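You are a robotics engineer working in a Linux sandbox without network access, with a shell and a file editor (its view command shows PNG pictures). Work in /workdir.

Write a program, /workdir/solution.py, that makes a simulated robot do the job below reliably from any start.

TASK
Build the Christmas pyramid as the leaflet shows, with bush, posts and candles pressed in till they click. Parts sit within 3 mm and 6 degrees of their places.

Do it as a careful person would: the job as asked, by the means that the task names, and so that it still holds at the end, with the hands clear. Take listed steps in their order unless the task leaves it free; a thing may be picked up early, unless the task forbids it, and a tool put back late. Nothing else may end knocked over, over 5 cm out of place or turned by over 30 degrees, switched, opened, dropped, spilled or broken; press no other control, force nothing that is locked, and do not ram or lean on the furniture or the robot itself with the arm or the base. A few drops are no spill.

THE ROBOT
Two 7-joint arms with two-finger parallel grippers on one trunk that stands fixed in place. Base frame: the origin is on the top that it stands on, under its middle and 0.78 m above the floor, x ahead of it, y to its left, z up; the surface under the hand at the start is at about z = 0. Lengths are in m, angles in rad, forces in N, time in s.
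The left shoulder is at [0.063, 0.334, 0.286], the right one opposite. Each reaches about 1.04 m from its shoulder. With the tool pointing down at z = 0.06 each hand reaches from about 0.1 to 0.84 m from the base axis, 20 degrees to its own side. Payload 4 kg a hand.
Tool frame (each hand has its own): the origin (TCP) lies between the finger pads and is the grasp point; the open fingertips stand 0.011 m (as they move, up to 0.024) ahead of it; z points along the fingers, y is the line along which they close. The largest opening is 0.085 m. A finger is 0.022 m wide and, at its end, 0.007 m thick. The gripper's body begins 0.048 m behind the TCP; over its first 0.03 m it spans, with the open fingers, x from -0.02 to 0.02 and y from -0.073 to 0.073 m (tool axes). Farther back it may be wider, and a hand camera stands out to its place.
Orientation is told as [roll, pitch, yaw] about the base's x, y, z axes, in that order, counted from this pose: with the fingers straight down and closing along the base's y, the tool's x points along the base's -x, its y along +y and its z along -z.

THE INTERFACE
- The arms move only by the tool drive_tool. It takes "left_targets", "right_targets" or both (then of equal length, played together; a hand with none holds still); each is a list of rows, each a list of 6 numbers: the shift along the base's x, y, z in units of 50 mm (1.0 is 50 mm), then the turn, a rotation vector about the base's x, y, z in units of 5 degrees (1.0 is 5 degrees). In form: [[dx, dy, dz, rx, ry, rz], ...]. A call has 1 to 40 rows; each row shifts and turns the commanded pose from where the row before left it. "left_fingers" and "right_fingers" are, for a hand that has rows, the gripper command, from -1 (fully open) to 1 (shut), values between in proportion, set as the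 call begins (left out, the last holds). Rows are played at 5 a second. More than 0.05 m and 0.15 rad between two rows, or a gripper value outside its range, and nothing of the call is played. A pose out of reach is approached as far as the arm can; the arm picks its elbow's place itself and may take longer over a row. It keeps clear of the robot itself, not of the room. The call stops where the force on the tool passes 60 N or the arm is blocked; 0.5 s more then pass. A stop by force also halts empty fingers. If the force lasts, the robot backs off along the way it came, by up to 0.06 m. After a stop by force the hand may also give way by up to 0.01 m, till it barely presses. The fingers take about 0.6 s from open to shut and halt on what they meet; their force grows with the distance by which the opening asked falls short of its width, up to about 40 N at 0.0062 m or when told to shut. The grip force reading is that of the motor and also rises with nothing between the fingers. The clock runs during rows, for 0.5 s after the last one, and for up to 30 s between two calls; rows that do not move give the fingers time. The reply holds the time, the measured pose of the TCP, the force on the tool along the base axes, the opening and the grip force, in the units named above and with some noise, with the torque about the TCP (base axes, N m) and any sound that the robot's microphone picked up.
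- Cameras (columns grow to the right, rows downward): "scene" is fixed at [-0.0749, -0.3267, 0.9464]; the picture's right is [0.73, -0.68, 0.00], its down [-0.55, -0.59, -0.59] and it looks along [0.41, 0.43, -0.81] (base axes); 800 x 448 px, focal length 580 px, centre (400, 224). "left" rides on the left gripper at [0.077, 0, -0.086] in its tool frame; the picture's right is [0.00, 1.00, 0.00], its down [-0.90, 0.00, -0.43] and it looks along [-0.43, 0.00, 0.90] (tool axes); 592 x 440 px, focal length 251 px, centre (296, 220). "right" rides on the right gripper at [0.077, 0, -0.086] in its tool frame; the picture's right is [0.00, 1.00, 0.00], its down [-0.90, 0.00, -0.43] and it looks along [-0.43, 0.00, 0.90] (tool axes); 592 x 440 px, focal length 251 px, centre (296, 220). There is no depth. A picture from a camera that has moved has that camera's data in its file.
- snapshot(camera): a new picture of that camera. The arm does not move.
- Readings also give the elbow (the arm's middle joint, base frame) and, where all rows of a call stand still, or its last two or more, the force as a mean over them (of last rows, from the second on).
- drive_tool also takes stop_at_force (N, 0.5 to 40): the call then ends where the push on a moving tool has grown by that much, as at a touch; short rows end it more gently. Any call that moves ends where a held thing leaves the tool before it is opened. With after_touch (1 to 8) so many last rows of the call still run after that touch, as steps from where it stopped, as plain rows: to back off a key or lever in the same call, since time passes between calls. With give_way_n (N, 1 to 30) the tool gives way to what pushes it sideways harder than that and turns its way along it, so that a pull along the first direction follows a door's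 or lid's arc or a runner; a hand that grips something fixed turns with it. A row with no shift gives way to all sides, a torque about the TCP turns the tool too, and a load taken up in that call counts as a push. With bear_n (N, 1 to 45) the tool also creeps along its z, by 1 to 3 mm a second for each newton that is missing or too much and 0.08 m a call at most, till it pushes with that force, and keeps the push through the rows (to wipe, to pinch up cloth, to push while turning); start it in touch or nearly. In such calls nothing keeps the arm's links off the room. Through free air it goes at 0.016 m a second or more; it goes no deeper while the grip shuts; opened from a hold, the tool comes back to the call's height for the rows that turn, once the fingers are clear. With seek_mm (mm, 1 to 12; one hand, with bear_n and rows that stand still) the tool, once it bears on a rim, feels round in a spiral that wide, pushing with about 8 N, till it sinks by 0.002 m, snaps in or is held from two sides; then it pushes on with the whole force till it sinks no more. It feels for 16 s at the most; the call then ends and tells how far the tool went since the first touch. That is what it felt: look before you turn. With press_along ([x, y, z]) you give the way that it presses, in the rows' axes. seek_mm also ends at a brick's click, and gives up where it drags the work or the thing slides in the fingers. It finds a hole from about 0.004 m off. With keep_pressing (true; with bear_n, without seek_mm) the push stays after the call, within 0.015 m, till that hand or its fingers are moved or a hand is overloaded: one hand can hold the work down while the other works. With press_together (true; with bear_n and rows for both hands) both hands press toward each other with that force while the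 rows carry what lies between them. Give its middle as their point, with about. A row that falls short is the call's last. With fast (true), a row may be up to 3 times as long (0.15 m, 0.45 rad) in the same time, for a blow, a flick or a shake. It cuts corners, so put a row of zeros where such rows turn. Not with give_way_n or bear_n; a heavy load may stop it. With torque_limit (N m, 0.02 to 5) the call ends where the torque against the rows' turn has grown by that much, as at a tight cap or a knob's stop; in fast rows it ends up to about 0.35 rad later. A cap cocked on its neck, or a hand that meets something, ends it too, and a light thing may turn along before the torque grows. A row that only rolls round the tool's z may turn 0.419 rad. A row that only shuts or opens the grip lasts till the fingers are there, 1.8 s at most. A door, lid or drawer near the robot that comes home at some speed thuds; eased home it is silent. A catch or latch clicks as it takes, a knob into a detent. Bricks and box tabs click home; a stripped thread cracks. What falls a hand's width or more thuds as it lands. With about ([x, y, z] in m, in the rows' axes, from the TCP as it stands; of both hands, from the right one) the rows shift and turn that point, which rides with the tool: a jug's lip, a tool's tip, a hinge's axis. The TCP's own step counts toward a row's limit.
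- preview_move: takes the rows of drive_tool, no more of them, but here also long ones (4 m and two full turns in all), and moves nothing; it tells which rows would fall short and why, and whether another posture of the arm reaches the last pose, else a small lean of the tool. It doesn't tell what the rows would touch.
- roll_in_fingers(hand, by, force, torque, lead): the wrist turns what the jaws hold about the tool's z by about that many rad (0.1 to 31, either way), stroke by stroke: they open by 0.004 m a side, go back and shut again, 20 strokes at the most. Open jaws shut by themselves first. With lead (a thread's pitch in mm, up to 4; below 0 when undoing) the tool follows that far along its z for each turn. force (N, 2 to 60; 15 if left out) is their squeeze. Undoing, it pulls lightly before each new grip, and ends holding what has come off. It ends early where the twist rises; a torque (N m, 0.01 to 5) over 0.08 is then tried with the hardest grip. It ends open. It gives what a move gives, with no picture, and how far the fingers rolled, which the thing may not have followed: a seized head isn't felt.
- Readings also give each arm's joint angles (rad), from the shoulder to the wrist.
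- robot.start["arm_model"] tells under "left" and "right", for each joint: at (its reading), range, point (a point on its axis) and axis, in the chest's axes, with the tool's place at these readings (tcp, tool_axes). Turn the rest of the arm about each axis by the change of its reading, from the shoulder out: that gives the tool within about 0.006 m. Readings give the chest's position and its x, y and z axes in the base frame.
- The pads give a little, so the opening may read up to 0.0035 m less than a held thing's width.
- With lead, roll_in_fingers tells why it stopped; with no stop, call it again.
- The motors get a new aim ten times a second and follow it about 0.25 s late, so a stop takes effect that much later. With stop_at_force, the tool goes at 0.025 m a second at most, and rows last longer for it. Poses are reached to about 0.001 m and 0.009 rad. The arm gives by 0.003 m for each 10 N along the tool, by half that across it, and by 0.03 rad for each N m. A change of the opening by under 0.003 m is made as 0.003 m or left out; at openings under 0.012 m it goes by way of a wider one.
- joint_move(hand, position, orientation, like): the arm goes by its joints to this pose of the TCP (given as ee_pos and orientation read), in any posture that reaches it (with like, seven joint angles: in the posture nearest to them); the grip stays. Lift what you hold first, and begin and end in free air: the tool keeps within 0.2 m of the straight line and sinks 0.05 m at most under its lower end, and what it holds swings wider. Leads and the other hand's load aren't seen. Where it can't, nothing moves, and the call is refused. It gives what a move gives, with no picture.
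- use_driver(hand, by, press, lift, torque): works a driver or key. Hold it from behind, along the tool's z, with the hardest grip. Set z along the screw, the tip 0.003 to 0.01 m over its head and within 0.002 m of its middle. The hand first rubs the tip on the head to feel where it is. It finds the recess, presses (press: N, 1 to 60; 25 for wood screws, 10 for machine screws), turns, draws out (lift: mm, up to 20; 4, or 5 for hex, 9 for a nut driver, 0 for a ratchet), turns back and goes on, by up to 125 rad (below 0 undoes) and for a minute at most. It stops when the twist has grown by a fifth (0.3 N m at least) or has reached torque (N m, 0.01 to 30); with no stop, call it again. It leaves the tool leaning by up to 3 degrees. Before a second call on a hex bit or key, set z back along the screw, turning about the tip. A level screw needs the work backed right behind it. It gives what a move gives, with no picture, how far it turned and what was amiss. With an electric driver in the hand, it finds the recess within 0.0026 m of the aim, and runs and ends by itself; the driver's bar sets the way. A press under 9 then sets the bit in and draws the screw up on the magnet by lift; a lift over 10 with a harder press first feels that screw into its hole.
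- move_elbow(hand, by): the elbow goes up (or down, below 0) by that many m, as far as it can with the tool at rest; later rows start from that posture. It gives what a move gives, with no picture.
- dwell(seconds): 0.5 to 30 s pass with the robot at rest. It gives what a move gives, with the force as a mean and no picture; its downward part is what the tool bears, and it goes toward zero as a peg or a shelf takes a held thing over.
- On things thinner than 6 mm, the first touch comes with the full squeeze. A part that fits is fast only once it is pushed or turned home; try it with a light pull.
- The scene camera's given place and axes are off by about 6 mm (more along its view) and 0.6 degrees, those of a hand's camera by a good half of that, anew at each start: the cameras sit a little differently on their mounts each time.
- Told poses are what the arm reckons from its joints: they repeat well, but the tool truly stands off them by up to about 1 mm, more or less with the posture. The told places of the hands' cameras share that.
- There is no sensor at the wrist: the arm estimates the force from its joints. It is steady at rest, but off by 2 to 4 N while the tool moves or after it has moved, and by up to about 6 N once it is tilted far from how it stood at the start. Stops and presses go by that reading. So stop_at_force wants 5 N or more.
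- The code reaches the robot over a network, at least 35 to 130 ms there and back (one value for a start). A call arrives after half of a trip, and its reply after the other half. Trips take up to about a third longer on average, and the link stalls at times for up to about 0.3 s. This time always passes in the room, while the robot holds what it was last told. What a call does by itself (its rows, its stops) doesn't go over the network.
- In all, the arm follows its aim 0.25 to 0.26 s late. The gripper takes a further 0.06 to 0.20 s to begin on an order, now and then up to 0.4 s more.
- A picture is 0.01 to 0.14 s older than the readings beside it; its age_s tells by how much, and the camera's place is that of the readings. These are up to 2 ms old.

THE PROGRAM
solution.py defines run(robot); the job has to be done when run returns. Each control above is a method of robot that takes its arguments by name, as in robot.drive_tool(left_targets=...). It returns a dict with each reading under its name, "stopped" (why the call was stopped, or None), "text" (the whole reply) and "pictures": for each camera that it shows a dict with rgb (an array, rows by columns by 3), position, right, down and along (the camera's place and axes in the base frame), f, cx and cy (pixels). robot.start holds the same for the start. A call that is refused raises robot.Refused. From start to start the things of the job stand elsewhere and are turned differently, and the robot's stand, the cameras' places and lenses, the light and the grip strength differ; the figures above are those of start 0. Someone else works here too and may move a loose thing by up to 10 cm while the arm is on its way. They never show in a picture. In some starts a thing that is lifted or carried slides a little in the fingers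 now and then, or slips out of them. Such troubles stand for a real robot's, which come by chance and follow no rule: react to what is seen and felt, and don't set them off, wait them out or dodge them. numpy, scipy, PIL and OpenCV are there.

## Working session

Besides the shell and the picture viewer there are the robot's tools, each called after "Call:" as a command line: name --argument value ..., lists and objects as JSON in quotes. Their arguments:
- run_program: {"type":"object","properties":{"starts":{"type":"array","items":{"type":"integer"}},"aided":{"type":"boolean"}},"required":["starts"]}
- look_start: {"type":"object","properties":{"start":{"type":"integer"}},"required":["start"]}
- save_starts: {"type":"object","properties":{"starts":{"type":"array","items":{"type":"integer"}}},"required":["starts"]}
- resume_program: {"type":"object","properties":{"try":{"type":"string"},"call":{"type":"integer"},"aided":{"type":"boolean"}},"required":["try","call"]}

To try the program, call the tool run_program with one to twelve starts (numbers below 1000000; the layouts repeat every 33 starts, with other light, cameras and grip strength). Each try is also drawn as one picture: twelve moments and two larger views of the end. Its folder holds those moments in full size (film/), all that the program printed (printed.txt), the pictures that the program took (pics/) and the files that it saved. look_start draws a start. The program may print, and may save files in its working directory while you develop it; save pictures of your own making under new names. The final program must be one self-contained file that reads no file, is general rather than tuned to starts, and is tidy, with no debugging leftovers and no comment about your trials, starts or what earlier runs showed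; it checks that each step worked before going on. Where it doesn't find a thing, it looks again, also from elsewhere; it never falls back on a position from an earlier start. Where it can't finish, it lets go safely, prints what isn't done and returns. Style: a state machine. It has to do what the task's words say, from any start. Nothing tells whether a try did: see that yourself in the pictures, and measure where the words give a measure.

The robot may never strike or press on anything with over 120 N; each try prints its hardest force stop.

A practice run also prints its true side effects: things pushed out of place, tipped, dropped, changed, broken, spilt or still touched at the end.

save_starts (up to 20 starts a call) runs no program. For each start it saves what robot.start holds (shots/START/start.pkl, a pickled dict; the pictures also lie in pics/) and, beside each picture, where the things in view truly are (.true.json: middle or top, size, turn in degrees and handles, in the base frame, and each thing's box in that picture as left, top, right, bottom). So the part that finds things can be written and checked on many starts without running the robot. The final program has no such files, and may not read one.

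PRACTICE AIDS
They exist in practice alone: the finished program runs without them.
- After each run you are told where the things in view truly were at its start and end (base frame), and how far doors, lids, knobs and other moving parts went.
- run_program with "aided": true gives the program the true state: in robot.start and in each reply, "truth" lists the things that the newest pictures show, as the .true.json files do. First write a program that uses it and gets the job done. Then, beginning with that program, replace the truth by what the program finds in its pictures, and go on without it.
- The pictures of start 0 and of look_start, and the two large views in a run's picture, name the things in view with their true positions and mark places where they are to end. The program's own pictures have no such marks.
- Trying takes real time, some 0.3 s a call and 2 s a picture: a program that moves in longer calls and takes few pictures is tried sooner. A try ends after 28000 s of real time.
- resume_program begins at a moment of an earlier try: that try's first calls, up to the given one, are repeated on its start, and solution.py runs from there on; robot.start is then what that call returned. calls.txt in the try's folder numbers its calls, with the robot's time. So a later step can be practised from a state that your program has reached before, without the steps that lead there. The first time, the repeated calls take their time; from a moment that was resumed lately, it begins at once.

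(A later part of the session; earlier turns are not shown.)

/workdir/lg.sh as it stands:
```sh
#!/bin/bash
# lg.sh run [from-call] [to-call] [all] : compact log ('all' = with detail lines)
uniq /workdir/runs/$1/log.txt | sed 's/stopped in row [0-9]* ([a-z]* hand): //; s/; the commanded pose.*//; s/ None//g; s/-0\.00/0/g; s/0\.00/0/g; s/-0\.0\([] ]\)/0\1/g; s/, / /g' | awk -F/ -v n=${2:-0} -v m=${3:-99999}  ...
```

```bash
cd /workdir; cat src/75_measure.py; sed -n 1,200p src/80_job.py
```

```text
# ---------------------------------------------------------------- keeping track of the parts

FOUND = 0.42    # the score from which a fit is believed


def around(point, reach):
    return point[0] - reach, point[0] + reach, point[1] - reach, point[1] + reach


def occluders(world, thing):
    """What stands about and may hide a thing."""
    return world.bodies(thing, *(hand.load for hand in world.hands))


def fit_grip(world, hand, views, point):
    """Fits the held part's pose. One camera sees too little of a slide between the pads; with two it is sought."""
    shape, others, start, axes = hand.load.kind.shape, occluders(world, hand.load), hand.held, hand.tool[:3, :3]

    def fit_from(place, loose, **options):
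        spread = (loose * MM, 0.7 * MM, loose * MM, 1 * DEG, 1.5 * loose * DEG, 1 * DEG)
        return refine(shape, place, views, spread, others, axes=axes, pivot=point, **options)

    if len(views) < 2:
        return fit_from(start, 0.7)
    notch = min(6 * DEG, 5 * MM / np.linalg.norm(shape.sparse - point, axis=1).max())
    slides = [nudge(start, np.r_[axes @ (x * MM, 0, z * MM), axes[:, 1] * k * notch], carry(start, point))
              for x, z in ((0, 0), (0, 4), (0, 8), (0, 12), (0, -4), (4, 2), (-4, 2))
              for k in (0, 1, -1, 2.2, -2.2, 3.7, -3.7, 5.5, -5.5)]
    rough = sorted((fit_from(place, 2, slacks=(3, 2, 1.5)) for place in slides), key=lambda fit: -fit.score)
    kept, slid = fit_from(start, 2), best_fit(fit_from(fit.place, 2) for fit in rough[:4])
    log('grip', kept.score, kept.count, eul(inverse(hand.tool) @ kept.place @ inverse(hand.grip)), 'slid', slid.score, eul(inverse(hand.tool) @ slid.place @ inverse(hand.grip)), 'was', truth_of(hand.link, Thing(hand.load.kind, start)), 'now', truth_of(hand.link, Thing(hand.load.kind, kept.place))[1:2], detail=slid.score < kept.score + 0.05 and gap(kept.place, start)[0] < 0.002)  #dev
    return slid if slid.score > kept.score + 0.05 else kept


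def track_foot(world, views):
    """Finds the foot anew, even where it has been moved; tells whether it is where the views would show it."""
    foot = world.first(FOOT)
    spread = [2 * MM] * 2 + [0.7 * MM] + [0.05 * DEG] * 2 + [1.5 * DEG]
    fit = refine(FOOT.shape, foot.place, views, spread, occluders(world, foot))
    log('foot', fit.score, fit.count, eul(fit.place), detail=fit.score > 0.55)  #dev
    if fit.count < 100:
        return True
    if fit.score < FOUND:
        fit = best_fit([fit, *search(FOOT, views, around(foot.middle, 0.15), world)])
    if fit.score > FOUND:
        world.shift(foot, min(likenesses(FOOT, fit.place), key=lambda place: gap(place, foot.place)[1]))
    return fit.score > FOUND


def register(world, view):
    """Corrects a view's place so that it agrees with the other camera on where the foot is."""
    foot = world.first(FOOT)
    fit = refine(FOOT.shape, foot.place, [view], [2 * MM] * 3 + [0.05 * DEG] * 3, occluders(world, foot))
    log('register', fit.score, fit.count, eul(inverse(foot.place) @ fit.place), detail=fit.score > 0.5 and fit.count > 100)  #dev
    if fit.score > FOUND:
        view.told = foot.place @ inverse(fit.place) @ view.told


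def track_spindle(world, views):
    """Finds how the spindle leans in its bush; tells whether it was seen."""
    spindle, pivot = world.first(SPINDLE), 0.01 * Z
    upright, others = STEPS[SPINDLE].resting(spindle.parent, 0), occluders(world, spindle)
    starts = [nudge(upright, np.r_[0, 0, 0, lean * DEG], carry(upright, pivot)) for lean in [0 * X, *0.8 * circle(6)]]
    fits = [refine(SPINDLE.shape, start, views, [0.3 * MM] * 3 + [0.5 * DEG] * 2 + [0.01 * DEG], others, pivot=pivot)
            for start in starts]
    fit = max(fits, key=lambda fit: fit.score - 0.02 * (lean_of(fit.place) / DEG) ** 2)
    seen = fit.score > 0.35 and lean_of(fit.place) < 2.5 * DEG
    log('spindle', fit.score, fit.count, eul(fit.place), truth_of(world.hands[0].link, Thing(SPINDLE, fit.place)), detail=fit.score > 0.5)  #dev
    for v in views: show('spindle', v, [(SPINDLE.shape, fit.place)], others, carry(fit.place, 0.16 * Z))  #dev
    if seen:
        world.shift(spindle, fit.place)
    return seen


def track_rotor(world, rotor, views):
    """Finds how the turntable or the hub has turned and tipped; tells whether it was seen."""
    kind, others, period = rotor.kind, occluders(world, rotor), 2 * math.pi / rotor.kind.folds
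    centre = STEPS[SPINDLE].resting(world.first(FOOT), 0) @ STEPS[kind].seats[0]
    spread = [1 * MM] * 2 + [0.6 * MM] + [1.2 * DEG] * 2 + [8 * DEG]
    starts = [pose(centre[:3, 3], turn(Z * (yaw_of(rotor.place) + angle))) for angle in (steps(period, 9 * DEG) - 0.5) * period]
    fit = best_fit(refine(kind.shape, start, views, spread, others) for start in [rotor.place, *starts])
    log(kind.name, fit.score, fit.count, eul(fit.place), truth_of(world.hands[0].link, Thing(kind, fit.place)), detail=fit.score > 0.55 and gap(fit.place, rotor.place)[1] < 3 * DEG)  #dev
    if fit.score < FOUND or fit.count < 60:
        return False
    place = min(likenesses(kind, fit.place), key=lambda p: gap(p, rotor.place)[1])
    riders = [t for t in world.things if t.parent is rotor and not t.doubted]
    if gap(place, rotor.place)[1] > 6 * DEG and 0 < len(riders) < kind.folds:
        solid = world.bodies(*riders, *(hand.load for hand in world.hands))
        place = max(likenesses(kind, place), key=lambda p: sum(
            refine(t.kind.shape, p @ inverse(rotor.place) @ t.place, views, [1 * MM] * 3 + [2 * DEG] * 3, solid).score
            for t in riders))
    world.shift(rotor, place)
    return True


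def in_seat(world, thing, views):
    """Whether the views show a fitted part in its seat; None where they show too little of it."""
    kind, step = thing.kind, STEPS[thing.kind]
    rest = step.resting(thing.parent, thing.seat)
    if kind in (TURNTABLE, HUB):
        track_rotor(world, thing, views)
        rest = spun_like(rest, thing.place)
    lean = 0.6 * DEG if kind is SPINDLE else 2 * DEG
    fit = refine(kind.shape, rest, views, [1.2 * MM] * 3 + [lean] * 2 + [2.5 * DEG], occluders(world, thing), pivot=0 * Z)
    distance, angle = gap(rest, fit.place)
    good = fit.score > FOUND and distance < 3.5 * MM and angle < 6 * DEG
    log('seat?', kind.name, thing.seat, good, fit.score, fit.count, eul(inverse(rest) @ fit.place), truth_of(world.hands[0].link, Thing(kind, fit.place)), detail=good and fit.score > 0.52)  #dev
    for v in views[:1 if good else 3]: show('seat', v, [(kind.shape, fit.place)], occluders(world, thing))  #dev
    if fit.count < 30:
        return None
    if good and kind not in (SPINDLE, TURNTABLE, HUB) and not thing.fast:
        thing.place = fit.place
    return good


def stuck(world, thing, views):
    """The best fit for a part that stands above its seat."""
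    step = STEPS[thing.kind]
    rest = spun_like(step.resting(thing.parent, thing.seat), thing.place)
    return best_fit(refine(thing.kind.shape, shifted(rest, rise * Z), views, [3 * MM] * 3 + [8 * DEG] * 3, occluders(world, thing))
                    for rise in np.arange(4 * MM, step.depth + 3 * MM, 4 * MM))


def review_fitted(world, views):
    """Doubts the fitted parts that are not seen in their seats, and frees those that are seen beside them."""
    track_foot(world, views)
    for thing in [t for kind in STEPS for t in world.fitted(kind)]:
        near = nearest_views(views, thing.middle, 5)
        verdict = in_seat(world, thing, near) if near and thing in world.things and not thing.fast else None
        if verdict is not None:
            thing.doubted = not verdict
        if verdict is False:
            fit = stuck(world, thing, near)
            log('stuck?', fit.score, eul(fit.place))  #dev
            if fit.score > 0.55 and not np.less(gap(fit.place, thing.place), (3.5 * MM, 8 * DEG)).all():
                world.remove(thing)
                world.add(thing.kind, fit.place)


def review_loose(world, things, views):
    """Corrects the poses of loose parts that the views show well; gives those that seem to be gone."""
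    gone = []
    for thing in things:
        near = nearest_views(views, thing.middle, 4)
        if len(near) >= 2:
            fit = locate(thing.kind, thing.place, near, world, occluders(world, thing))
            if fit.count > 60 and fit.score > 0.55:
                thing.place = fit.place
            elif fit.count > 100 and fit.score < 0.3 and thing.kind is not VANE_HOLDER:
                log('gone', thing.kind.name, fit.score, fit.count, eul(thing.place))  #dev
                gone.append(thing)
    return gone


def leaners(world, kind, views, others):
    """Fits for a kind of part in those of its stands that are not known to be taken."""
    stands = [place for shape, place in world.stands if shape is STANDS.get(kind)
              and all(gap(place, thing.place)[0] > 0.01 for thing in world.all(kind))]
    nears = [nearest_views(views, carry(place, kind.shape.middle), 4) for place in stands]
    return [locate_in_stand(kind, place, near, world, others) for place, near in zip(stands, nears) if len(near) > 1]


def find_missing(world, views, box, mirages):
    """Adds the missing parts that the views show; gives the places of matches too poor to be believed."""
    leads = []
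    for kind in (TURNTABLE, HUB, BEAM, POST, SPINDLE, CANDLE, SPRUCE, VANE, BUSH, VANE_HOLDER):
        for model in (stood(kind), kind) if kind in STANDS else (kind,):
            wanted, doubted = world.missing(kind), [t for t in world.all(kind) if t.doubted]
            if not wanted:
                break
            others = world.bodies(*doubted)
            fits = search(model, views, box, world, others, wanted, leaners(world, model, views, others))
            log('found', kind.name, [f.score for f in fits[:wanted + 1]], [eul(f.place).round().astype(int).tolist() for f in fits[:wanted]] if kind is not VANE_HOLDER else '')  #dev
            fits = [fit for fit in fits if sum(other is kind and gap(fit.place, place)[0] < 0.015 for other, place in mirages) < 2
                    and not any(overlap(kind.shape, fit.place, *t.body) for t in doubted)]
            for fit in fits[:wanted]:
                if fit.score > FOUND + 0.08 * bool(doubted):
                    world.add(kind, fit.place)
                    if model is not kind:
                        world.stands.append((STANDS[kind], fit.place))
                elif kind is not VANE_HOLDER:
                    leads.append(fit)
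    return [fit.place[:3, 3] for fit in sorted(leads, key=lambda fit: -fit.score) if fit.score > 0.3]


# ---------------------------------------------------------------- the job

class State(enum.Enum):
    SURVEY = enum.auto()        # look over the whole table
    SEARCH = enum.auto()        # look round one spot
    FIND = enum.auto()          # bring the list of parts up to date from those pictures
    CHOOSE = enum.auto()        # plan the leaflet's next step
    FLATTEN = enum.auto()       # lay a vane that lies on its blade's edge flat
    APPROACH = enum.auto()      # hover over the part and measure it
    GRASP = enum.auto()
    ALIGN = enum.auto()         # carry it over its seat and measure both, with the other hand looking on
    INSERT = enum.auto()
    SET_DOWN = enum.auto()      # put it on the mat, to be gripped anew
    RELEASE = enum.auto()
    CHECK = enum.auto()         # see that it sits in its seat
    PRESS = enum.auto()         # press on a part that has not clicked yet
    SQUARE = enum.auto()        # turn the turntable or the hub back to where the leaflet has it
    INSPECT = enum.auto()       # look round the finished pyramid
    RECOVER = enum.auto()
    FINISH = enum.auto()
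    END = enum.auto()


SURVEY_SPOTS = [(0.23, 0.57, 0), (0.40, 0.52, 10), (0.40, 0.32, 10), (0.40, 0.10, 10), (0.25, 0.08, 0)]
HOPS = np.concatenate([[0 * X], 1.1 * MM * circle(8)[[0, 4, 2, 6, 1, 5, 3, 7]], 2.1 * MM * circle(12)])
HOVER = 0.02    # the height over its seat's mouth at which a part is measured
MOST_MISHAPS, MOST_SEARCHES, MOST_FLATTENINGS = 40, 4, 12


class Job:
    def __init__(self, robot):
        self.link = Link(robot)
        self.hands = [Hand(self.link, name) for name in HANDS]
        self.hands[0].other, self.hands[1].other = self.hands[::-1]
        self.world = World(self.hands)
        self.planner = Planner(self.world)
        self.hand = self.hands[0]       # the one that works; the other is parked or looks on
        self.watched = False
        self.plan = self.part = None
        self.stance = None              # while the fingers are round a part
        self.views, self.box, self.spot = [], None, None
        self.mishaps, self.mirages = [], []
        self.surveys = self.searches = self.tries = self.squarings = self.flattenings = 0
        self.inspected = self.quitting = False

    def run(self, state=State.SURVEY):
        while state is not State.END:
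            checkpoint(self, state)  #dev
            try:
                state = getattr(self, "on_" + state.name.lower())()
            except Failed as trouble:
                print(f"{state.name.lower()}: {trouble}")
                log('FAILED', state.name, trouble)  #dev
                self.mishaps.append(state)
                self.quitting |= len(self.mishaps) >= MOST_MISHAPS
                state = State.RECOVER if len(self.mishaps) < MOST_MISHAPS + 3 else State.FINISH

    # ------------------------------------------------------------ moving and looking

    def park(self, hand):
        self.watched = False
        if gap(hand.tool, hand.parking)[0] > 0.02:
            go(self.world, hand, hand.parking)

    def use(self, hand):
        self.park(hand.other)
        self.hand = hand

    def look_from(self, tools):
        views = []
        for tool in tools:
            try:
                go(self.world, self.hand, tool)
            except NoWay as trouble:
                log('skipped view', trouble)  #dev
                continue
            views.append(self.hand.look())
        return views

    def look_round(self, point, distance, stride):
        self.use(self.hand)
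        if len(ring(self.world, self.hand, point, distance)) < 5:
            self.use(min(self.hands, key=lambda hand: math.dist(hand.arm.shoulder, point)))
        self.views = self.look_from(ring(self.world, self.hand, point, distance)[::stride])
        self.box, self.spot = around(point, 0.2), None

    def calibrate_camera(self):
        foot, mount = self.world.first(FOOT), self.hand.mount
        views = self.look_from(ring(self.world, self.hand, foot.middle, 0.35))
        if len(views) < 4:
            raise Failed("too few views of the foot")
        foot.place = calibrate(mount, views, FOOT.shape, foot.place)
        spots = carry(foot.place, 0.04 * circle(40) + 0.02 * Z)
        colours = np.concatenate([view.lookup(view.rgb, view.project(spots)) for view in views])
        mount.cast[:2] = np.median(tones(colours), 0)[:2] - FOOT_TONE
        mount.known = True
        log('calibrated', self.hand.name, len(views), eul(mount.error), eul(foot.place), mount.cast, min(refine(FOOT.shape, foot.place, [v], [.001] * 6, slacks=(1, 1, .8)).score for v in views))  #dev

    def call_onlooker(self):
        """Brings the other hand to where it sees the held part from the side."""
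        seated = self.goal() @ inverse(self.hand.grip)
        for tool in side_views(self.world, self.hand, [seated, shifted(seated, BACK * self.plan.put.away)])[:4]:
            try:
                travel(self.world, self.hand.other, tool)
            except NoWay as trouble:
                log('no side view', trouble)  #dev
                continue
            self.watched = True
            log('onlooker', tooleul(tool), detail=True)  #dev
            return

    def side_view(self):
        """The onlooker's picture, in a list that is empty if there is no onlooker."""
        views = [self.hand.other.look()] if self.watched else []
        for view in views:
            register(self.world, view)
        return views

    def track_host(self, views):
        """Measures the spindle or the rotor that the held part is to go on."""
        world, kind = self.world, self.part.kind
        host = SPINDLE if kind in THREADED else STEPS[kind].parent
        if host is SPINDLE:
            return track_spindle(world, views)
        return host is FOOT or track_rotor(world, world.first(host), views)

    # ------------------------------------------------------------ fitting a part

    def goal(self):
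        """The seat's pose, turned as the plan has the part go in."""
        kind, put = self.part.kind, self.plan.put
        place = self.world.first(STEPS[kind].parent).place @ STEPS[kind].seats[put.site.seat]
        if not kind.folds:
            return spun_like(place, put.place)
        return min(likenesses(kind, place), key=lambda like: gap(like, put.place)[1])

    def off_plan(self):
        """Whether the hand would stand elsewhere at the seat than where it is known to have room."""
        return not np.less(gap(self.goal() @ inverse(self.hand.grip), self.plan.put.tool), (6 * MM, 4.5 * DEG)).all()

    def replan(self, to_seat=True):
        """Finds a way to put the part as it is now held into a seat, or else on the mat."""
        self.use(self.hand)
        planner, grasp = self.planner, replace(self.plan.grasp, tool=inverse(self.hand.grip))
        choices = [planner.spare_sites, planner.seats][:1 + grasp.firm][::-1 if to_seat else 1]
        put = next(filter(None, (planner.stance(self.hand, grasp, sites(self.part)) for sites in choices)), None)
        if not put:
            raise Failed(f"no place to put the {self.part.kind.name}")
        self.plan = Plan(self.hand, grasp, self.plan.take, put)
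        log('REPLAN', put.site.seat, put.cost, tooleul(put.tool))  #dev
        return State.SET_DOWN if put.site.seat is None else State.ALIGN

    def steer(self, place):
        """Brings the held part's lower end to a pose more finely than the arm's own steps."""
        hand, tilt = self.hand, np.zeros(3)
        hand.move(place @ inverse(hand.grip), 0.06)
        for _ in range(3):
            miss = level(place[:3, 3] - hand.held[:3, 3])
            log('  miss', miss * 1000, detail=True)  #dev
            if np.linalg.norm(miss) < 0.4 * MM:
                break
            lever = hand.held[2, 3] - hand.tool[2, 3]
            spin = np.cross(Z, miss) / lever
            if np.linalg.norm(miss) > 0.7 * MM or np.linalg.norm(tilt + spin) > 1.6 * DEG or abs(lever) > 0.07:
                hand.step(miss)
            else:
                hand.step(np.zeros(3), spin)
                tilt += spin

    def work_in(self, way, spare=2 * MM):
        """Lowers the held part by a vector, or to within `spare` of that; where it stands on a rim, it tries beside."""
        hand, down = self.hand, unit(way)
        end, last = hand.tool[:3, 3] + way, HOPS[0]
        for hop in HOPS[:21 if self.tries else 9]:
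            if hop.any():
                hand.drive([np.r_[-2.5 * MM * down, 0, 0, 0], np.r_[hop - last, 0, 0, 0]])
            hand.sink(down, (end - hand.tool[:3, 3]) @ down)
            log('  in', np.linalg.norm(way) * 1000, 'hop', hop[:2] * 1000, 'left', (end - hand.tool[:3, 3]) @ down * 1000, 'off', (hand.held[:3, 3] - self.goal()[:3, 3]) * 1000, detail=not hop.any() and (end - hand.tool[:3, 3]) @ down < spare)  #dev
            if (end - hand.tool[:3, 3]) @ down < spare or self.link.clicked:
                return
            if not hop.any(): show('blocked', hand.look(), [(self.part.kind.shape, hand.held)], (), hand.held[:3, 3]); log('  truth', truth_of(self.link, self.part))  #dev
            last = hop
        raise Failed(f"the {self.part.kind.name} does not go in")

    def thread(self, goal):
        """Passes the held part over the spindle's tip and shoulder."""
        spindle = self.world.first(SPINDLE).place
        self.steer(pose(carry(spindle, (TIP + 3 * MM) * Z), goal[:3, :3]))
        self.work_in(-11 * MM * spindle[:3, 2])
        self.work_in(-(TIP - SHOULDER - 3 * MM) * spindle[:3, 2])

    def reach_in(self, stance, tool):
        self.hand.move(shifted(tool, 0.03 * stance.away))
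        self.stance = stance
        self.hand.move(tool, 0.05, stop_at_force=12)

    def let_go(self):
        stance, self.stance, self.hand.load = self.stance, None, None
```

```bash
cd /workdir; sed -n 200,540p src/80_job.py; cat dev/harness.py dev/drops.py
```

```text
        stance, self.stance, self.hand.load = self.stance, None, None
        self.hand.open(stance.opening)
        self.hand.move(shifted(self.hand.tool, BACK * stance.away), 0.06)

    def poise(self):
        """Brings the shut fingertips to where the plan has them."""
        take = self.plan.take
        self.use(self.plan.hand)
        go(self.world, self.hand, shifted(take.tool, BACK * take.away))
        self.hand.shut()
        self.hand.move(take.tool, 0.05, stop_at_force=12)

    def count_as_fitted(self):
        part, step = self.part, STEPS[self.part.kind]
        part.parent, part.seat = self.world.first(step.parent), self.plan.put.site.seat
        part.place = step.resting(part.parent, part.seat)
        if part.kind in (TURNTABLE, HUB):
            part.place = spun_like(part.place, self.hand.tool @ self.hand.grip)
        part.fast = step.clicks and self.link.clicked

    def askew(self):
        """By how much the part's full rotor is turned from where the leaflet has it."""
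        rotor = self.part.parent
        if rotor.kind not in THREADED or len(self.world.fitted(self.part.kind)) < self.part.kind.count:
            return 0.0
        wanted = self.world.first(FOOT).place @ STEPS[rotor.kind].seats[0]
        return wrap(yaw_of(rotor.place) - yaw_of(wanted), 2 * math.pi / rotor.kind.folds)

    def undone(self):
        """The parts that are not known to be home, in the leaflet's order."""
        home = {kind: sum(t.fast or not step.clicks for t in self.world.fitted(kind)) for kind, step in STEPS.items()}
        return [kind for kind in STEPS for _ in range(kind.count - home[kind])]

    # ------------------------------------------------------------ states

    def on_survey(self):
        world, self.views = self.world, []
        aside, yaw = (0.04 * math.sin(2.1 * self.surveys) * (X + Y), math.pi + 0.4 * math.sin(1.3 * self.surveys))
        self.surveys += 1
        for hand in sorted(self.hands, key=lambda hand: hand is not self.hand):
            self.use(hand)
            self.views += self.look_from([pose(aside + (x, y * hand.side, 0.3), tool_turn(yaw, pitch * DEG))
                                          for x, y, pitch in SURVEY_SPOTS])
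            if not world.first(FOOT):
                fits = search(FOOT, self.views, (0.2, 0.55, -0.3, 0.35), world)
                log('foot', [f.score for f in fits[:2]])  #dev
                if fits and fits[0].score > 0.2:
                    world.add(FOOT, min(likenesses(FOOT, fits[0].place), key=lambda place: abs(yaw_of(place))))
            if world.first(FOOT) and not hand.mount.known:
                self.calibrate_camera()
        if not all(hand.mount.known for hand in self.hands):
            raise Failed("the foot has not been seen by both hands")
        foot = world.first(FOOT).place
        if not world.mat:
            world.furnish(find_mat(self.views, foot))
        self.box, self.spot = (0.03, 0.62, foot[1, 3] - 0.55, foot[1, 3] + 0.6), None
        return State.FIND

    def on_search(self):
        self.look_round(self.spot, 0.3, 2)
        return State.FIND

    def on_inspect(self):
        self.inspected = True
        self.look_round(self.world.first(FOOT).middle + 0.1 * Z, 0.3, 1)
        return State.FIND

    def on_find(self):
        world = self.world
        review_fitted(world, self.views)
        for thing in review_loose(world, [t for t in world.things if not t.parent and t.kind is not FOOT], self.views):
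            world.remove(thing)
        leads = find_missing(world, self.views, self.box, self.mirages)
        self.views = []
        if not any(world.missing(kind) for kind in STEPS):
            return State.CHOOSE
        self.searches += 1
        if self.searches <= MOST_SEARCHES:
            self.spot = next(iter(leads + [t.middle for t in world.things if t.doubted]), None)
            return State.SEARCH if self.spot is not None and self.searches % 2 else State.SURVEY
        for thing in world.things:
            if thing.doubted:
                print(f"a {thing.kind.name} went into its seat but could not be seen there")
                thing.doubted = False
        return State.CHOOSE

    def on_choose(self):
        world, undone = self.world, self.undone()
        if self.quitting or not undone:
            return State.FINISH if self.quitting or self.inspected else State.INSPECT
        kind = undone[0]
        self.part = next((t for t in world.fitted(kind) if STEPS[kind].clicks and not t.fast), None)
        if self.part:
            return State.PRESS
        loose = world.loose(kind)
        if not loose:
            return State.SURVEY if self.searches <= MOST_SEARCHES else State.FINISH
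        for vane in filter(lies_on_edge, loose if kind is VANE and self.flattenings < MOST_FLATTENINGS else ()):
            self.part, self.plan = vane, self.planner.poke(vane, blade_edges(vane)[1] + 8 * MM * Z, (0, 20, 35), self.hand)
            if self.plan:
                return State.FLATTEN
        in_the_way = [t for t in loose if np.linalg.norm(level(t.middle - world.first(FOOT).middle)) < 0.11]
        self.plan = self.planner.next_move(in_the_way[:1] or loose, self.hand)
        if not self.plan:
            self.spot = loose[self.searches % len(loose)].middle
            self.searches += 1
            print(f"no way to take a {kind.name} to its place")
            return State.SEARCH if self.searches <= MOST_SEARCHES else State.FINISH
        self.part, self.tries = self.plan.take.site.thing, 0
        p = self.plan; log('PLAN', kind.name, p.hand.name, 'seat', p.put.site.seat, 'cost', p.take.cost, p.put.cost, 'grasp', tooleul(p.grasp.tool), 'take', tooleul(p.take.tool), round(p.take.opening * 1000), 'put', tooleul(p.put.tool), round(p.put.opening * 1000))  #dev
        return State.APPROACH

    def on_flatten(self):
        self.flattenings += 1
        self.poise()
        hand, (low, high) = self.hand, blade_edges(self.part)
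        width, outward = math.dist(low, high), unit(level(high - low))
        angles = np.linspace(math.asin((high - low)[2] / width), 3.5 * MM / width, 14)
        arc = [low + width * (math.cos(angle) * outward + math.sin(angle) * Z) - 2 * MM * outward for angle in angles]
        log('FLATTEN', hand.name, tooleul(hand.tool), eul(self.part.place), truth_of(self.link, self.part))  #dev
        self.spot = self.part.middle
        self.world.remove(self.part)
        hand.follow([shifted(hand.tool, point - self.plan.grasp.point) for point in arc])
        hand.step(BACK * Z)
        return State.SEARCH

    def on_approach(self):
        world, take, part = self.world, self.plan.take, self.part
        self.use(self.plan.hand)
        self.hand.open(take.opening)
        point, place, views = carry(take.place, self.plan.grasp.point), take.place, []
        for side_view in (True, False):
            hover = shifted(place @ self.plan.grasp.tool, BACK * take.away)
            if side_view:
                views = self.look_from(viewpoints(world, self.hand, hover, point, [part], 1))
            else:
                go(world, self.hand, hover)
                views.append(self.hand.look())
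            if not views:
                continue
            fit = locate(part.kind, place, views, world, occluders(world, part))
            log('close', fit.score, fit.count, 'moved', eul(inverse(take.place) @ fit.place), truth_of(self.link, Thing(part.kind, fit.place)), detail=fit.score > 0.55)  #dev
            show('close', views[-1], [(part.kind.shape, fit.place)], occluders(world, part))  #dev
            if fit.score < (0.3 if side_view else 0.38):
                self.spot = part.middle
                self.mirages.append((part.kind, part.place))
                world.remove(part)
                raise Failed(f"the {part.kind.name} is not where it was")
            if fit.score > 0.5 or not side_view:
                part.place = place = fit.place if part.kind.folds else spun_like(fit.place, take.place)
        near = [t for t in world.things if not t.parent and t.kind is not FOOT and t is not part and math.dist(t.middle, point) < 0.08]
        review_loose(world, near, views)
        if not np.less(gap(place @ self.plan.grasp.tool, take.tool), (5 * MM, 7 * DEG)).all():
            log('replanning', gap(place @ self.plan.grasp.tool, take.tool))  #dev
            self.planner.failures.append((self.hand, take.tool))
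            return State.CHOOSE
        return State.GRASP

    def on_grasp(self):
        hand, part, grasp = self.hand, self.part, self.plan.grasp
        tool = part.place @ grasp.tool
        lack = 1 * MM - self.world.height(jaws_shape(half_mm(grasp.width)), tool)
        self.reach_in(self.plan.take, shifted(tool, max(0.0, lack) * Z))
        off = inverse(tool) @ hand.tool
        hand.shut()
        log('grasped', hand.opening * 1000, 'of', grasp.width * 1000, eul(off), hand.reading('wrist_force'), detail=True)  #dev
        if abs(hand.opening - grasp.width + 0.5 * MM) > 3.5 * MM:
            raise Failed(f"the fingers missed the {part.kind.name}")
        hand.grip = inverse(grasp.tool @ pose(off[:3, 3] * (1, 0, 1), turn(rotvec(off) * Y)))
        hand.load, self.stance = part, None
        hand.step(self.world.way_out(part) * Z, speed=0.06)
        return State.SET_DOWN if self.plan.put.site.seat is None else State.ALIGN

    def on_align(self):
        world, hand, kind = self.world, self.hand, self.part.kind
        step = STEPS[kind]

        def above(height):
            return self.goal() @ pose((step.depth + height) * Z) @ inverse(hand.grip)

        hosts = world.all(step.parent) + world.all(BUSH) + world.all(SPINDLE) * (kind in THREADED)
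        tools = viewpoints(world, hand, above(HOVER), carry(self.goal(), step.depth * Z), hosts, 1 + (self.tries > 0))
        views = self.look_from(tools) or self.look_from([above(HOVER + 0.04)])
        if views and not track_foot(world, views):
            views += self.look_from(ring(world, hand, world.first(FOOT).middle, 0.4)[::3])
            track_foot(world, views)
        if self.off_plan():
            return self.replan()
        go(world, hand, above(HOVER))
        views.append(hand.look())
        if not track_foot(world, views):
            raise Failed("the foot is not seen")
        if self.off_plan():
            return self.replan()
        self.call_onlooker()
        side = self.side_view()
        if not self.track_host(views + side):
            raise Failed(f"the {kind.name}'s seat is not seen")
        fit = fit_grip(world, hand, views[-1:] + side, self.plan.grasp.point)
        for v in views[-1:] + side: show('grip', v, [(kind.shape, fit.place)], occluders(world, self.part))  #dev
        if not side: log('UNWATCHED', fit.score)  #dev
        if fit.score < 0.35:
            raise Failed(f"the {kind.name} is not seen in the fingers")
        hand.grip = inverse(hand.tool) @ fit.place
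        self.part.place = fit.place
        return self.replan() if self.off_plan() else State.INSERT

    def on_insert(self):
        hand, kind, goal = self.hand, self.part.kind, self.goal()
        step, axis, self.link.clicked = STEPS[kind], goal[:3, 2], False
        if kind in (TURNTABLE, BEAM):
            self.thread(goal)
        if kind is not TURNTABLE:
            self.steer(goal @ pose((0.018 if kind is BEAM else step.depth + 3 * MM) * Z))
        way = goal[:3, 3] - 1.5 * MM * axis - hand.held[:3, 3]
        self.work_in(way if kind is TURNTABLE else way @ axis * axis, 1.5 * MM + min(0.45 * step.depth, 5 * MM))
        if step.clicks and not self.link.clicked:
            hand.sink(-axis, 0.02, force=28 if hand.tool[2, 2] < -0.95 else 16)
            log('  pressed', self.link.clicked, (hand.held[:3, 3] - goal[:3, 3]) * 1000, detail=self.link.clicked)  #dev
        return State.RELEASE

    def on_set_down(self):
        hand, put = self.hand, self.plan.put
        go(self.world, hand, shifted(put.place, 0.025 * Z) @ inverse(hand.grip))
        hand.move(shifted(put.place, 0.015 * Z) @ inverse(hand.grip), 0.05, stop_at_force=12)
        hand.sink(-Z, 0.016, force=3)
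        self.part.place, self.stance = put.place, put
        self.let_go()
        if put.site.steady:
            return State.CHOOSE
        self.spot = level(self.part.middle)
        self.world.remove(self.part)
        return State.SEARCH

    def on_release(self):
        self.count_as_fitted()
        self.plan.put.tool, self.stance = inverse(self.part.parent.place) @ self.hand.tool, self.plan.put
        self.searches, self.squarings, self.inspected = 0, 0, False
        self.let_go()
        self.part.fast &= self.link.clicked
        return State.CHECK

    def on_check(self):
        world, part = self.world, self.part
        views = [self.hand.look(), *self.side_view()]
        for again in (False, True):
            if again:
                views += self.look_from(viewpoints(world, self.hand, self.hand.tool, part.middle, [part], 2))
            if part.parent.kind in THREADED:
                track_rotor(world, part.parent, views)
            if in_seat(world, part, views) or part.fast:
                log('FITTED', part.kind.name, part.seat, truth_of(self.link, part), 'askew', self.askew() / DEG)  #dev
                return State.SQUARE if abs(self.askew()) > 3 * DEG and self.squarings < 2 else State.CHOOSE
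        part.doubted, self.spot = True, part.middle
        raise Failed(f"the {part.kind.name} is not seen in its seat")

    def on_press(self):
        part = self.part
        top = carry(part.place, part.kind.shape.skin[:, 2].max() * Z)
        self.plan = self.planner.poke(part, top + 6 * MM * Z, (0,), self.hand)
        if self.plan:
            self.poise()
            self.link.clicked = False
            self.hand.sink(-Z, 0.034, force=46)
            log('  top press', self.link.clicked, (self.hand.tool[:3, 3] - self.plan.take.tool[:3, 3]) * 1000)  #dev
            part.fast = self.link.clicked
            self.hand.move(shifted(self.plan.take.tool, 0.03 * Z))
        if not part.fast:
            part.parent = part.seat = None
            raise Failed(f"the {part.kind.name} did not click")
        part.place = STEPS[part.kind].resting(part.parent, part.seat)
        return State.CHOOSE

    def on_square(self):
        world, hand, rotor, put = self.world, self.hand, self.part.parent, self.plan.put
        self.squarings += 1
        angle, centre, tool = -self.askew(), rotor.place[:3, 3], rotor.place @ put.tool
        turns = [np.r_[0, 0, 0, angle * share * Z] for share in np.linspace(0, 1, 2 + int(abs(angle) / (2.5 * DEG)))]
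        tools, shape = [nudge(tool, by, centre) for by in turns], hand_shape(half_mm(put.opening))
        fixed = [t.body for t in world.things if t is not rotor and t.parent is not rotor]
        log('SQUARE', angle / DEG)  #dev
        if any(hand.arm.nearest(t, hand.joints) is None or nearness(shape, t, fixed) < 2 * MM
               or world.zone_room(carry(t, shape.sparse)).min() < 0 for t in tools):
            return State.CHOOSE
        go(world, hand, shifted(tool, BACK * put.away))
        self.reach_in(put, tool)
        hand.shut()
        hand.follow(tools[1:])
        world.shift(rotor, nudge(rotor.place, turns[-1], centre))
        self.let_go()
        return State.CHECK

    def on_recover(self):
        world, hand, failed = self.world, self.hand, self.mishaps[-1]
        if not world.mat:
            return State.FINISH if self.quitting or self.surveys > MOST_SEARCHES else State.SURVEY
        if hand.has_lost_load:
            hand.load, self.spot = None, level(self.part.middle)
            if failed is State.INSERT:
                self.count_as_fitted()
                self.part.doubted = True
            else:
                world.remove(self.part)
            hand.step(BACK * Z, speed=0.06)
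        if hand.load:
            self.tries += 1
            if self.tries > 1:
                self.planner.failures.append((hand, self.plan.put.tool))
            if world.room(hand, hand.tool) < 0.012:
                hand.step(world.way_out(self.part) * Z, speed=0.05)
            return self.replan(self.tries < 4 and not self.quitting)
        if self.stance:
            self.let_go()
        elif world.room(hand, hand.tool) < 1 * MM:
            hand.step(0.03 * Z, speed=0.05)
        if failed in (State.APPROACH, State.GRASP) and self.spot is None:
            self.planner.failures.append((self.plan.hand, self.plan.take.tool))
        return State.CHOOSE if self.spot is None or self.quitting else State.SEARCH

    def on_finish(self):
        hand, undone = self.hand, self.undone()
        try:
            if hand.load and not hand.has_lost_load:
                hand.sink(-Z, self.world.height(*hand.load.body), force=3)
                hand.load = None
                hand.open(hand.opening + 0.012)
                hand.step(BACK * Z, speed=0.06)
            hand.load = None
            self.park(hand)
            self.park(hand.other)
        except Failed as trouble:
            print(f"finish: {trouble}")
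        print("not done: " + ", ".join(kind.name for kind in undone) if undone else "the pyramid is built")
        return State.END


def run(robot):
    Job(robot).run()


# ======== development harness
import glob, os, pickle, time, traceback
np.set_printoptions(precision=2, suppress=True, linewidth=250)
DEV = dict(calls=0, t=0, pics=0, t0=time.time())
def fmt(a):
    if isinstance(a, (float, np.floating)): return '%.2f' % a
    if isinstance(a, np.ndarray): return '[' + ' '.join(('%.2f' if abs(a).max() < 3 else '%.1f') % x for x in a.ravel()) + ']'
    if isinstance(a, (list, tuple)): return '(' + ' '.join(map(fmt, a)) + ')'
    return str(a)
def log(*a, detail=False):
    with open('log.txt', 'a') as f: f.write('%d/%d %s' % (DEV['calls'], DEV['t'], '~' * bool(detail)) + ' '.join(map(fmt, a)) + '\n')
import builtins
def print(*a):
    t = ' '.join(map(str, a))
    if t.startswith(('cpu', 'not done', 'the pyramid')) or 'Error' in t or not os.path.exists('log.txt'): builtins.print(t)
    else: DEV.setdefault('said', []).append(t); log('said', t, detail=':' in t)
def eul(T): return np.r_[T[:3, 3] * 1000, Rotation.from_matrix(T[:3, :3]).as_euler('xyz') / DEG]
def tooleul(T): return np.r_[T[:3, 3] * 1000, Rotation.from_matrix(T[:3, :3] @ DOWN).as_euler('xyz') / DEG].round().astype(int).tolist()
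def show(tag, v, items, others=(), c=None, size=360):
    sh, T = items[-1]; half = max(0.035, min(sh.radius * 1.15, 0.09)) if c is None else 0.045
    c = carry(T, sh.middle) if c is None else c
    uv = v.project(c); s = size / (2 * half * v.focal / max(0.03, carry(inverse(v.camera), c)[2])); org = uv - size / 2 / s
    im = cv2.warpAffine(v.rgb, np.array([[s, 0, -s * org[0]], [0, s, -s * org[1]]]), (size, size), flags=cv2.INTER_CUBIC)
    for sh, T in items:
        for q in (v.project(carry(T, v.contour(sh, T, [o for o in others if o[0] is not sh or o[1] is not T])[0])) - org) * s:
            if 0 < q.min() and q.max() < size: cv2.circle(im, tuple((q * 8).round().astype(int)), 6, (0, 255, 255), -1, cv2.LINE_AA, 3)
    DEV['pics'] += 1; name = '%04d_%03d_%s' % (DEV['calls'], DEV['pics'] % 1000, tag)
    cv2.putText(im, name, (3, 12), 0, 0.45, (255, 255, 0), 1)
    os.makedirs('o', exist_ok=True); cv2.imwrite('o/' + name + '.jpg', im[..., ::-1])
def truth_of(link, thing):
    T = [t for t in link.readings.get('truth') or [] if thing.kind.name in t['name']]
    if not T or thing.kind.name == 'vane holder': return ''
    t = min(T, key=lambda t: np.linalg.norm(thing.middle - t['centre']))
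    return ('truth', (t['centre'] - thing.middle) * 1000, t['yaw'], t['tilt'])
def named():
    d = {k: v for k, v in globals().items() if isinstance(v, Kind)}
    d.update({k + '.shape': v.shape for k, v in list(d.items())})
    d.update({'stand ' + k.name: v for k, v in STANDS.items()})
    d.update({'step%d' % i: s for i, s in enumerate(STEPS.values())})
    d.update({k: v for k, v in globals().items() if isinstance(v, type) and v.__module__ == Kind.__module__})
    d.update({'State.' + s.name: s for s in State})
    return d
def checkpoint(job, state):
    if state.name not in ('CHOOSE', 'INSERT', 'ALIGN', 'FIND', 'RECOVER') or DEV.get('last') == DEV['calls']: return
    DEV['last'] = DEV['calls']
    ids = {id(v): k for k, v in named().items()}; ids[id(job.link)] = 'link'
    class P(pickle.Pickler):
        def persistent_id(s, o): return ids.get(id(o))
        def reducer_override(s, o):
            if id(type(o)) in ids and not isinstance(o, (type, enum.Enum)): return object.__new__, (type(o),), o.__dict__
            return NotImplemented
    os.makedirs('ck', exist_ok=True); views = job.views
    with open('ck/%d.pkl' % DEV['calls'], 'wb') as f: job.saved = {k: v for k, v in job.link.readings.items() if k != 'pictures'}; P(f).dump((job, state))
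    r = job.link.readings
    with open('ck/index.txt', 'a') as f: f.write(' '.join(map(str, [DEV['calls'], r['t'], *r['left_joint angles'], *r['right_joint angles']])) + '\n')
    log('--', state.name, 'cpu %.0f real %.0f' % (time.process_time(), time.time() - DEV['t0']), detail=True)
    if state.name == 'CHOOSE' and sum(bool(t.parent) for t in job.world.things) >= STOP: raise Stop()
class Stop(BaseException): pass
def restore(path, link):
    d = named(); d['link'] = link
    class U(pickle.Unpickler):
        def persistent_load(s, k): return d.get(k, Link)
    return U(open(path, 'rb')).load()
_call = Link.call
def call(self, control, **a):
    try: r = _call(self, control, **a)
    except Failed as e: log('REFUSED', e); raise
    DEV['calls'] += 1; DEV['t'] = self.readings['t']
    if r.get('stopped') or r.get('heard'): log('  !', control, r.get('stopped'), r.get('heard'), detail=not r.get('stopped') and r.get('heard') == 'snap')
    return r
Link.call = call
def run(robot):
    try:
        if robot.start['t'] > 0:
            r = robot.start; key = np.r_[r['t'], r['left_joint angles'], r['right_joint angles']]
            found = [(np.abs((row[1:] - key) * np.r_[0.01, np.ones(14)]).sum(), os.path.dirname(f), int(row[0])) for f in glob.glob('/workdir/runs/*/ck/index.txt') for row in np.loadtxt(f, ndmin=2)]
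            d, folder, n = min(found); log('resume', d * 1000, folder, n)
            link = Link(robot); job, state = restore('%s/%d.pkl' % (folder, n), link); DEV['calls'] = n
            if 'experiment' in globals(): return experiment(job, state)
            job.run(state)
        else: Job(robot).run()
    except Stop: pass
    except Exception:
        log(traceback.format_exc()); print(traceback.format_exc()[-300:])
    print('cpu %.0f real %.0f' % (time.process_time(), time.time() - DEV['t0']))

# practice only: let parts fall on the way, to try the recovery
import random
DROP = dict(p=0.22, done=set(), armed=None, rng=random.Random(), kinds=None)
def let_fall(hand):
    part = hand.load; DROP['armed'] = None
    log('DROP', part.kind.name, eul(hand.held))
    hand.link.call('drive_tool', **{hand.name + '_targets': [[0] * 6] * 3, hand.name + '_fingers': 1 - 2 * (hand.opening + 0.012) / WIDEST})
    hand.shut()
_mj = Hand.move_joints
def move_joints(self, goal, joints, splits=2):
    if self.load and DROP['armed'] is self.load and splits == 2:
        share = DROP['rng'].random() ** 1.5 * 0.95
        if share > 0.08:
            q = self.joints + share * (joints - self.joints); _mj(self, self.arm.forward(q)[2], q, 1)
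        let_fall(self)
    return _mj(self, goal, joints, splits)
Hand.move_joints = move_joints
_grasp = Job.on_grasp
def on_grasp(self):
    state = _grasp(self); k = self.part.kind.name; n = sum(bool(t.parent) for t in self.world.things)
    if n not in DROP['done'] and DROP['rng'].random() < DROP['p'] * (1.5 if self.part.kind.count == 1 else 1): DROP['armed'] = self.part
    DROP['done'].add(n)
    return state
Job.on_grasp = on_grasp
# go on with the other steps where one cannot be done
SKIP = set()
NEEDS = {BUSH: (SPINDLE, TURNTABLE, SPRUCE, BEAM, HUB, VANE), SPINDLE: (TURNTABLE, SPRUCE, BEAM, HUB, VANE), TURNTABLE: (SPRUCE,), POST: (BEAM,), HUB: (VANE,)}
_undone, _missing, _finish = Job.undone, World.missing, Job.on_finish
Job.undone = lambda self: [k for k in _undone(self) if k not in SKIP]
World.missing = lambda self, kind: 0 if kind in SKIP else _missing(self, kind)
def on_finish(self):
    left = self.undone()
    if left and not self.quitting and self.world.mat and not self.hand.load:
        log('SKIP', left[0].name); builtins.print('skipped', left[0].name); SKIP.update((left[0], *NEEDS.get(left[0], ()))); self.searches = 0
        return State.CHOOSE
    return _finish(self)
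Job.on_finish = on_finish
```

```bash
cd /workdir; ls runs | tail -30; cat dev/sub.py ev.sh; ls runs/020*18* | head; ls runs/020*18*/pics 2>/dev/null | wc -l; df -h /workdir | tail -1
```

```text
013_start2
014_start0
014_start2
014_start7
015_start7
016_start7
017_start7
018_start0
018_start12
018_start3
018_start7
019_start0
019_start12
019_start18
019_start2
019_start22
019_start25
019_start5
019_start7
020_start1
020_start16
020_start18
020_start22
020_start24
020_start25
020_start27
020_start4
020_start6
020_start9
021_start6
def sub(f,a,b,n=1):
    p='/workdir/src/'+f; s=open(p).read(); assert s.count(a)>=1,(f,a); assert n==0 or s.count(a)==n,(f,a,s.count(a)); open(p,'w').write(s.replace(a,b))
def cut(f,a,b,new):
    "replace from the start of a up to (not including) b"
    p='/workdir/src/'+f; s=open(p).read(); i=s.index(a); j=len(s) if b is None else s.index(b,i); open(p,'w').write(s[:i]+new+s[j:])
#!/bin/bash
# ev.sh run from to : events only
W=${W:-125} ./lg.sh $1 ${2:-52} ${3:-99999} | grep -E 'DROP|FAILED|SKIP|said|found|gone|REPLAN|seat None|FLATTEN|  !|Error|stuck|replann|UNWATCH|SQUARE|REFUSED'"${X:+|$X}" | grep -vE 'holder|found [a-z]* \(\) \(\)|thud|slipped out|found [a-z]* \(0\.[0-3]' | sed 's/grasp.*//; s/joint_move was refused: //' | awk '{k=$0; sub(/^[^ ]* /,"",k); if(k==p){n++} else {if(n)print "   x" n; n=0; print}; p=k}'
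calls.txt
ck
film
film.png
log.txt
o
pics
printed.txt
solution.py
594
/dev/vda        252G  9.7G   72G  12% /
```

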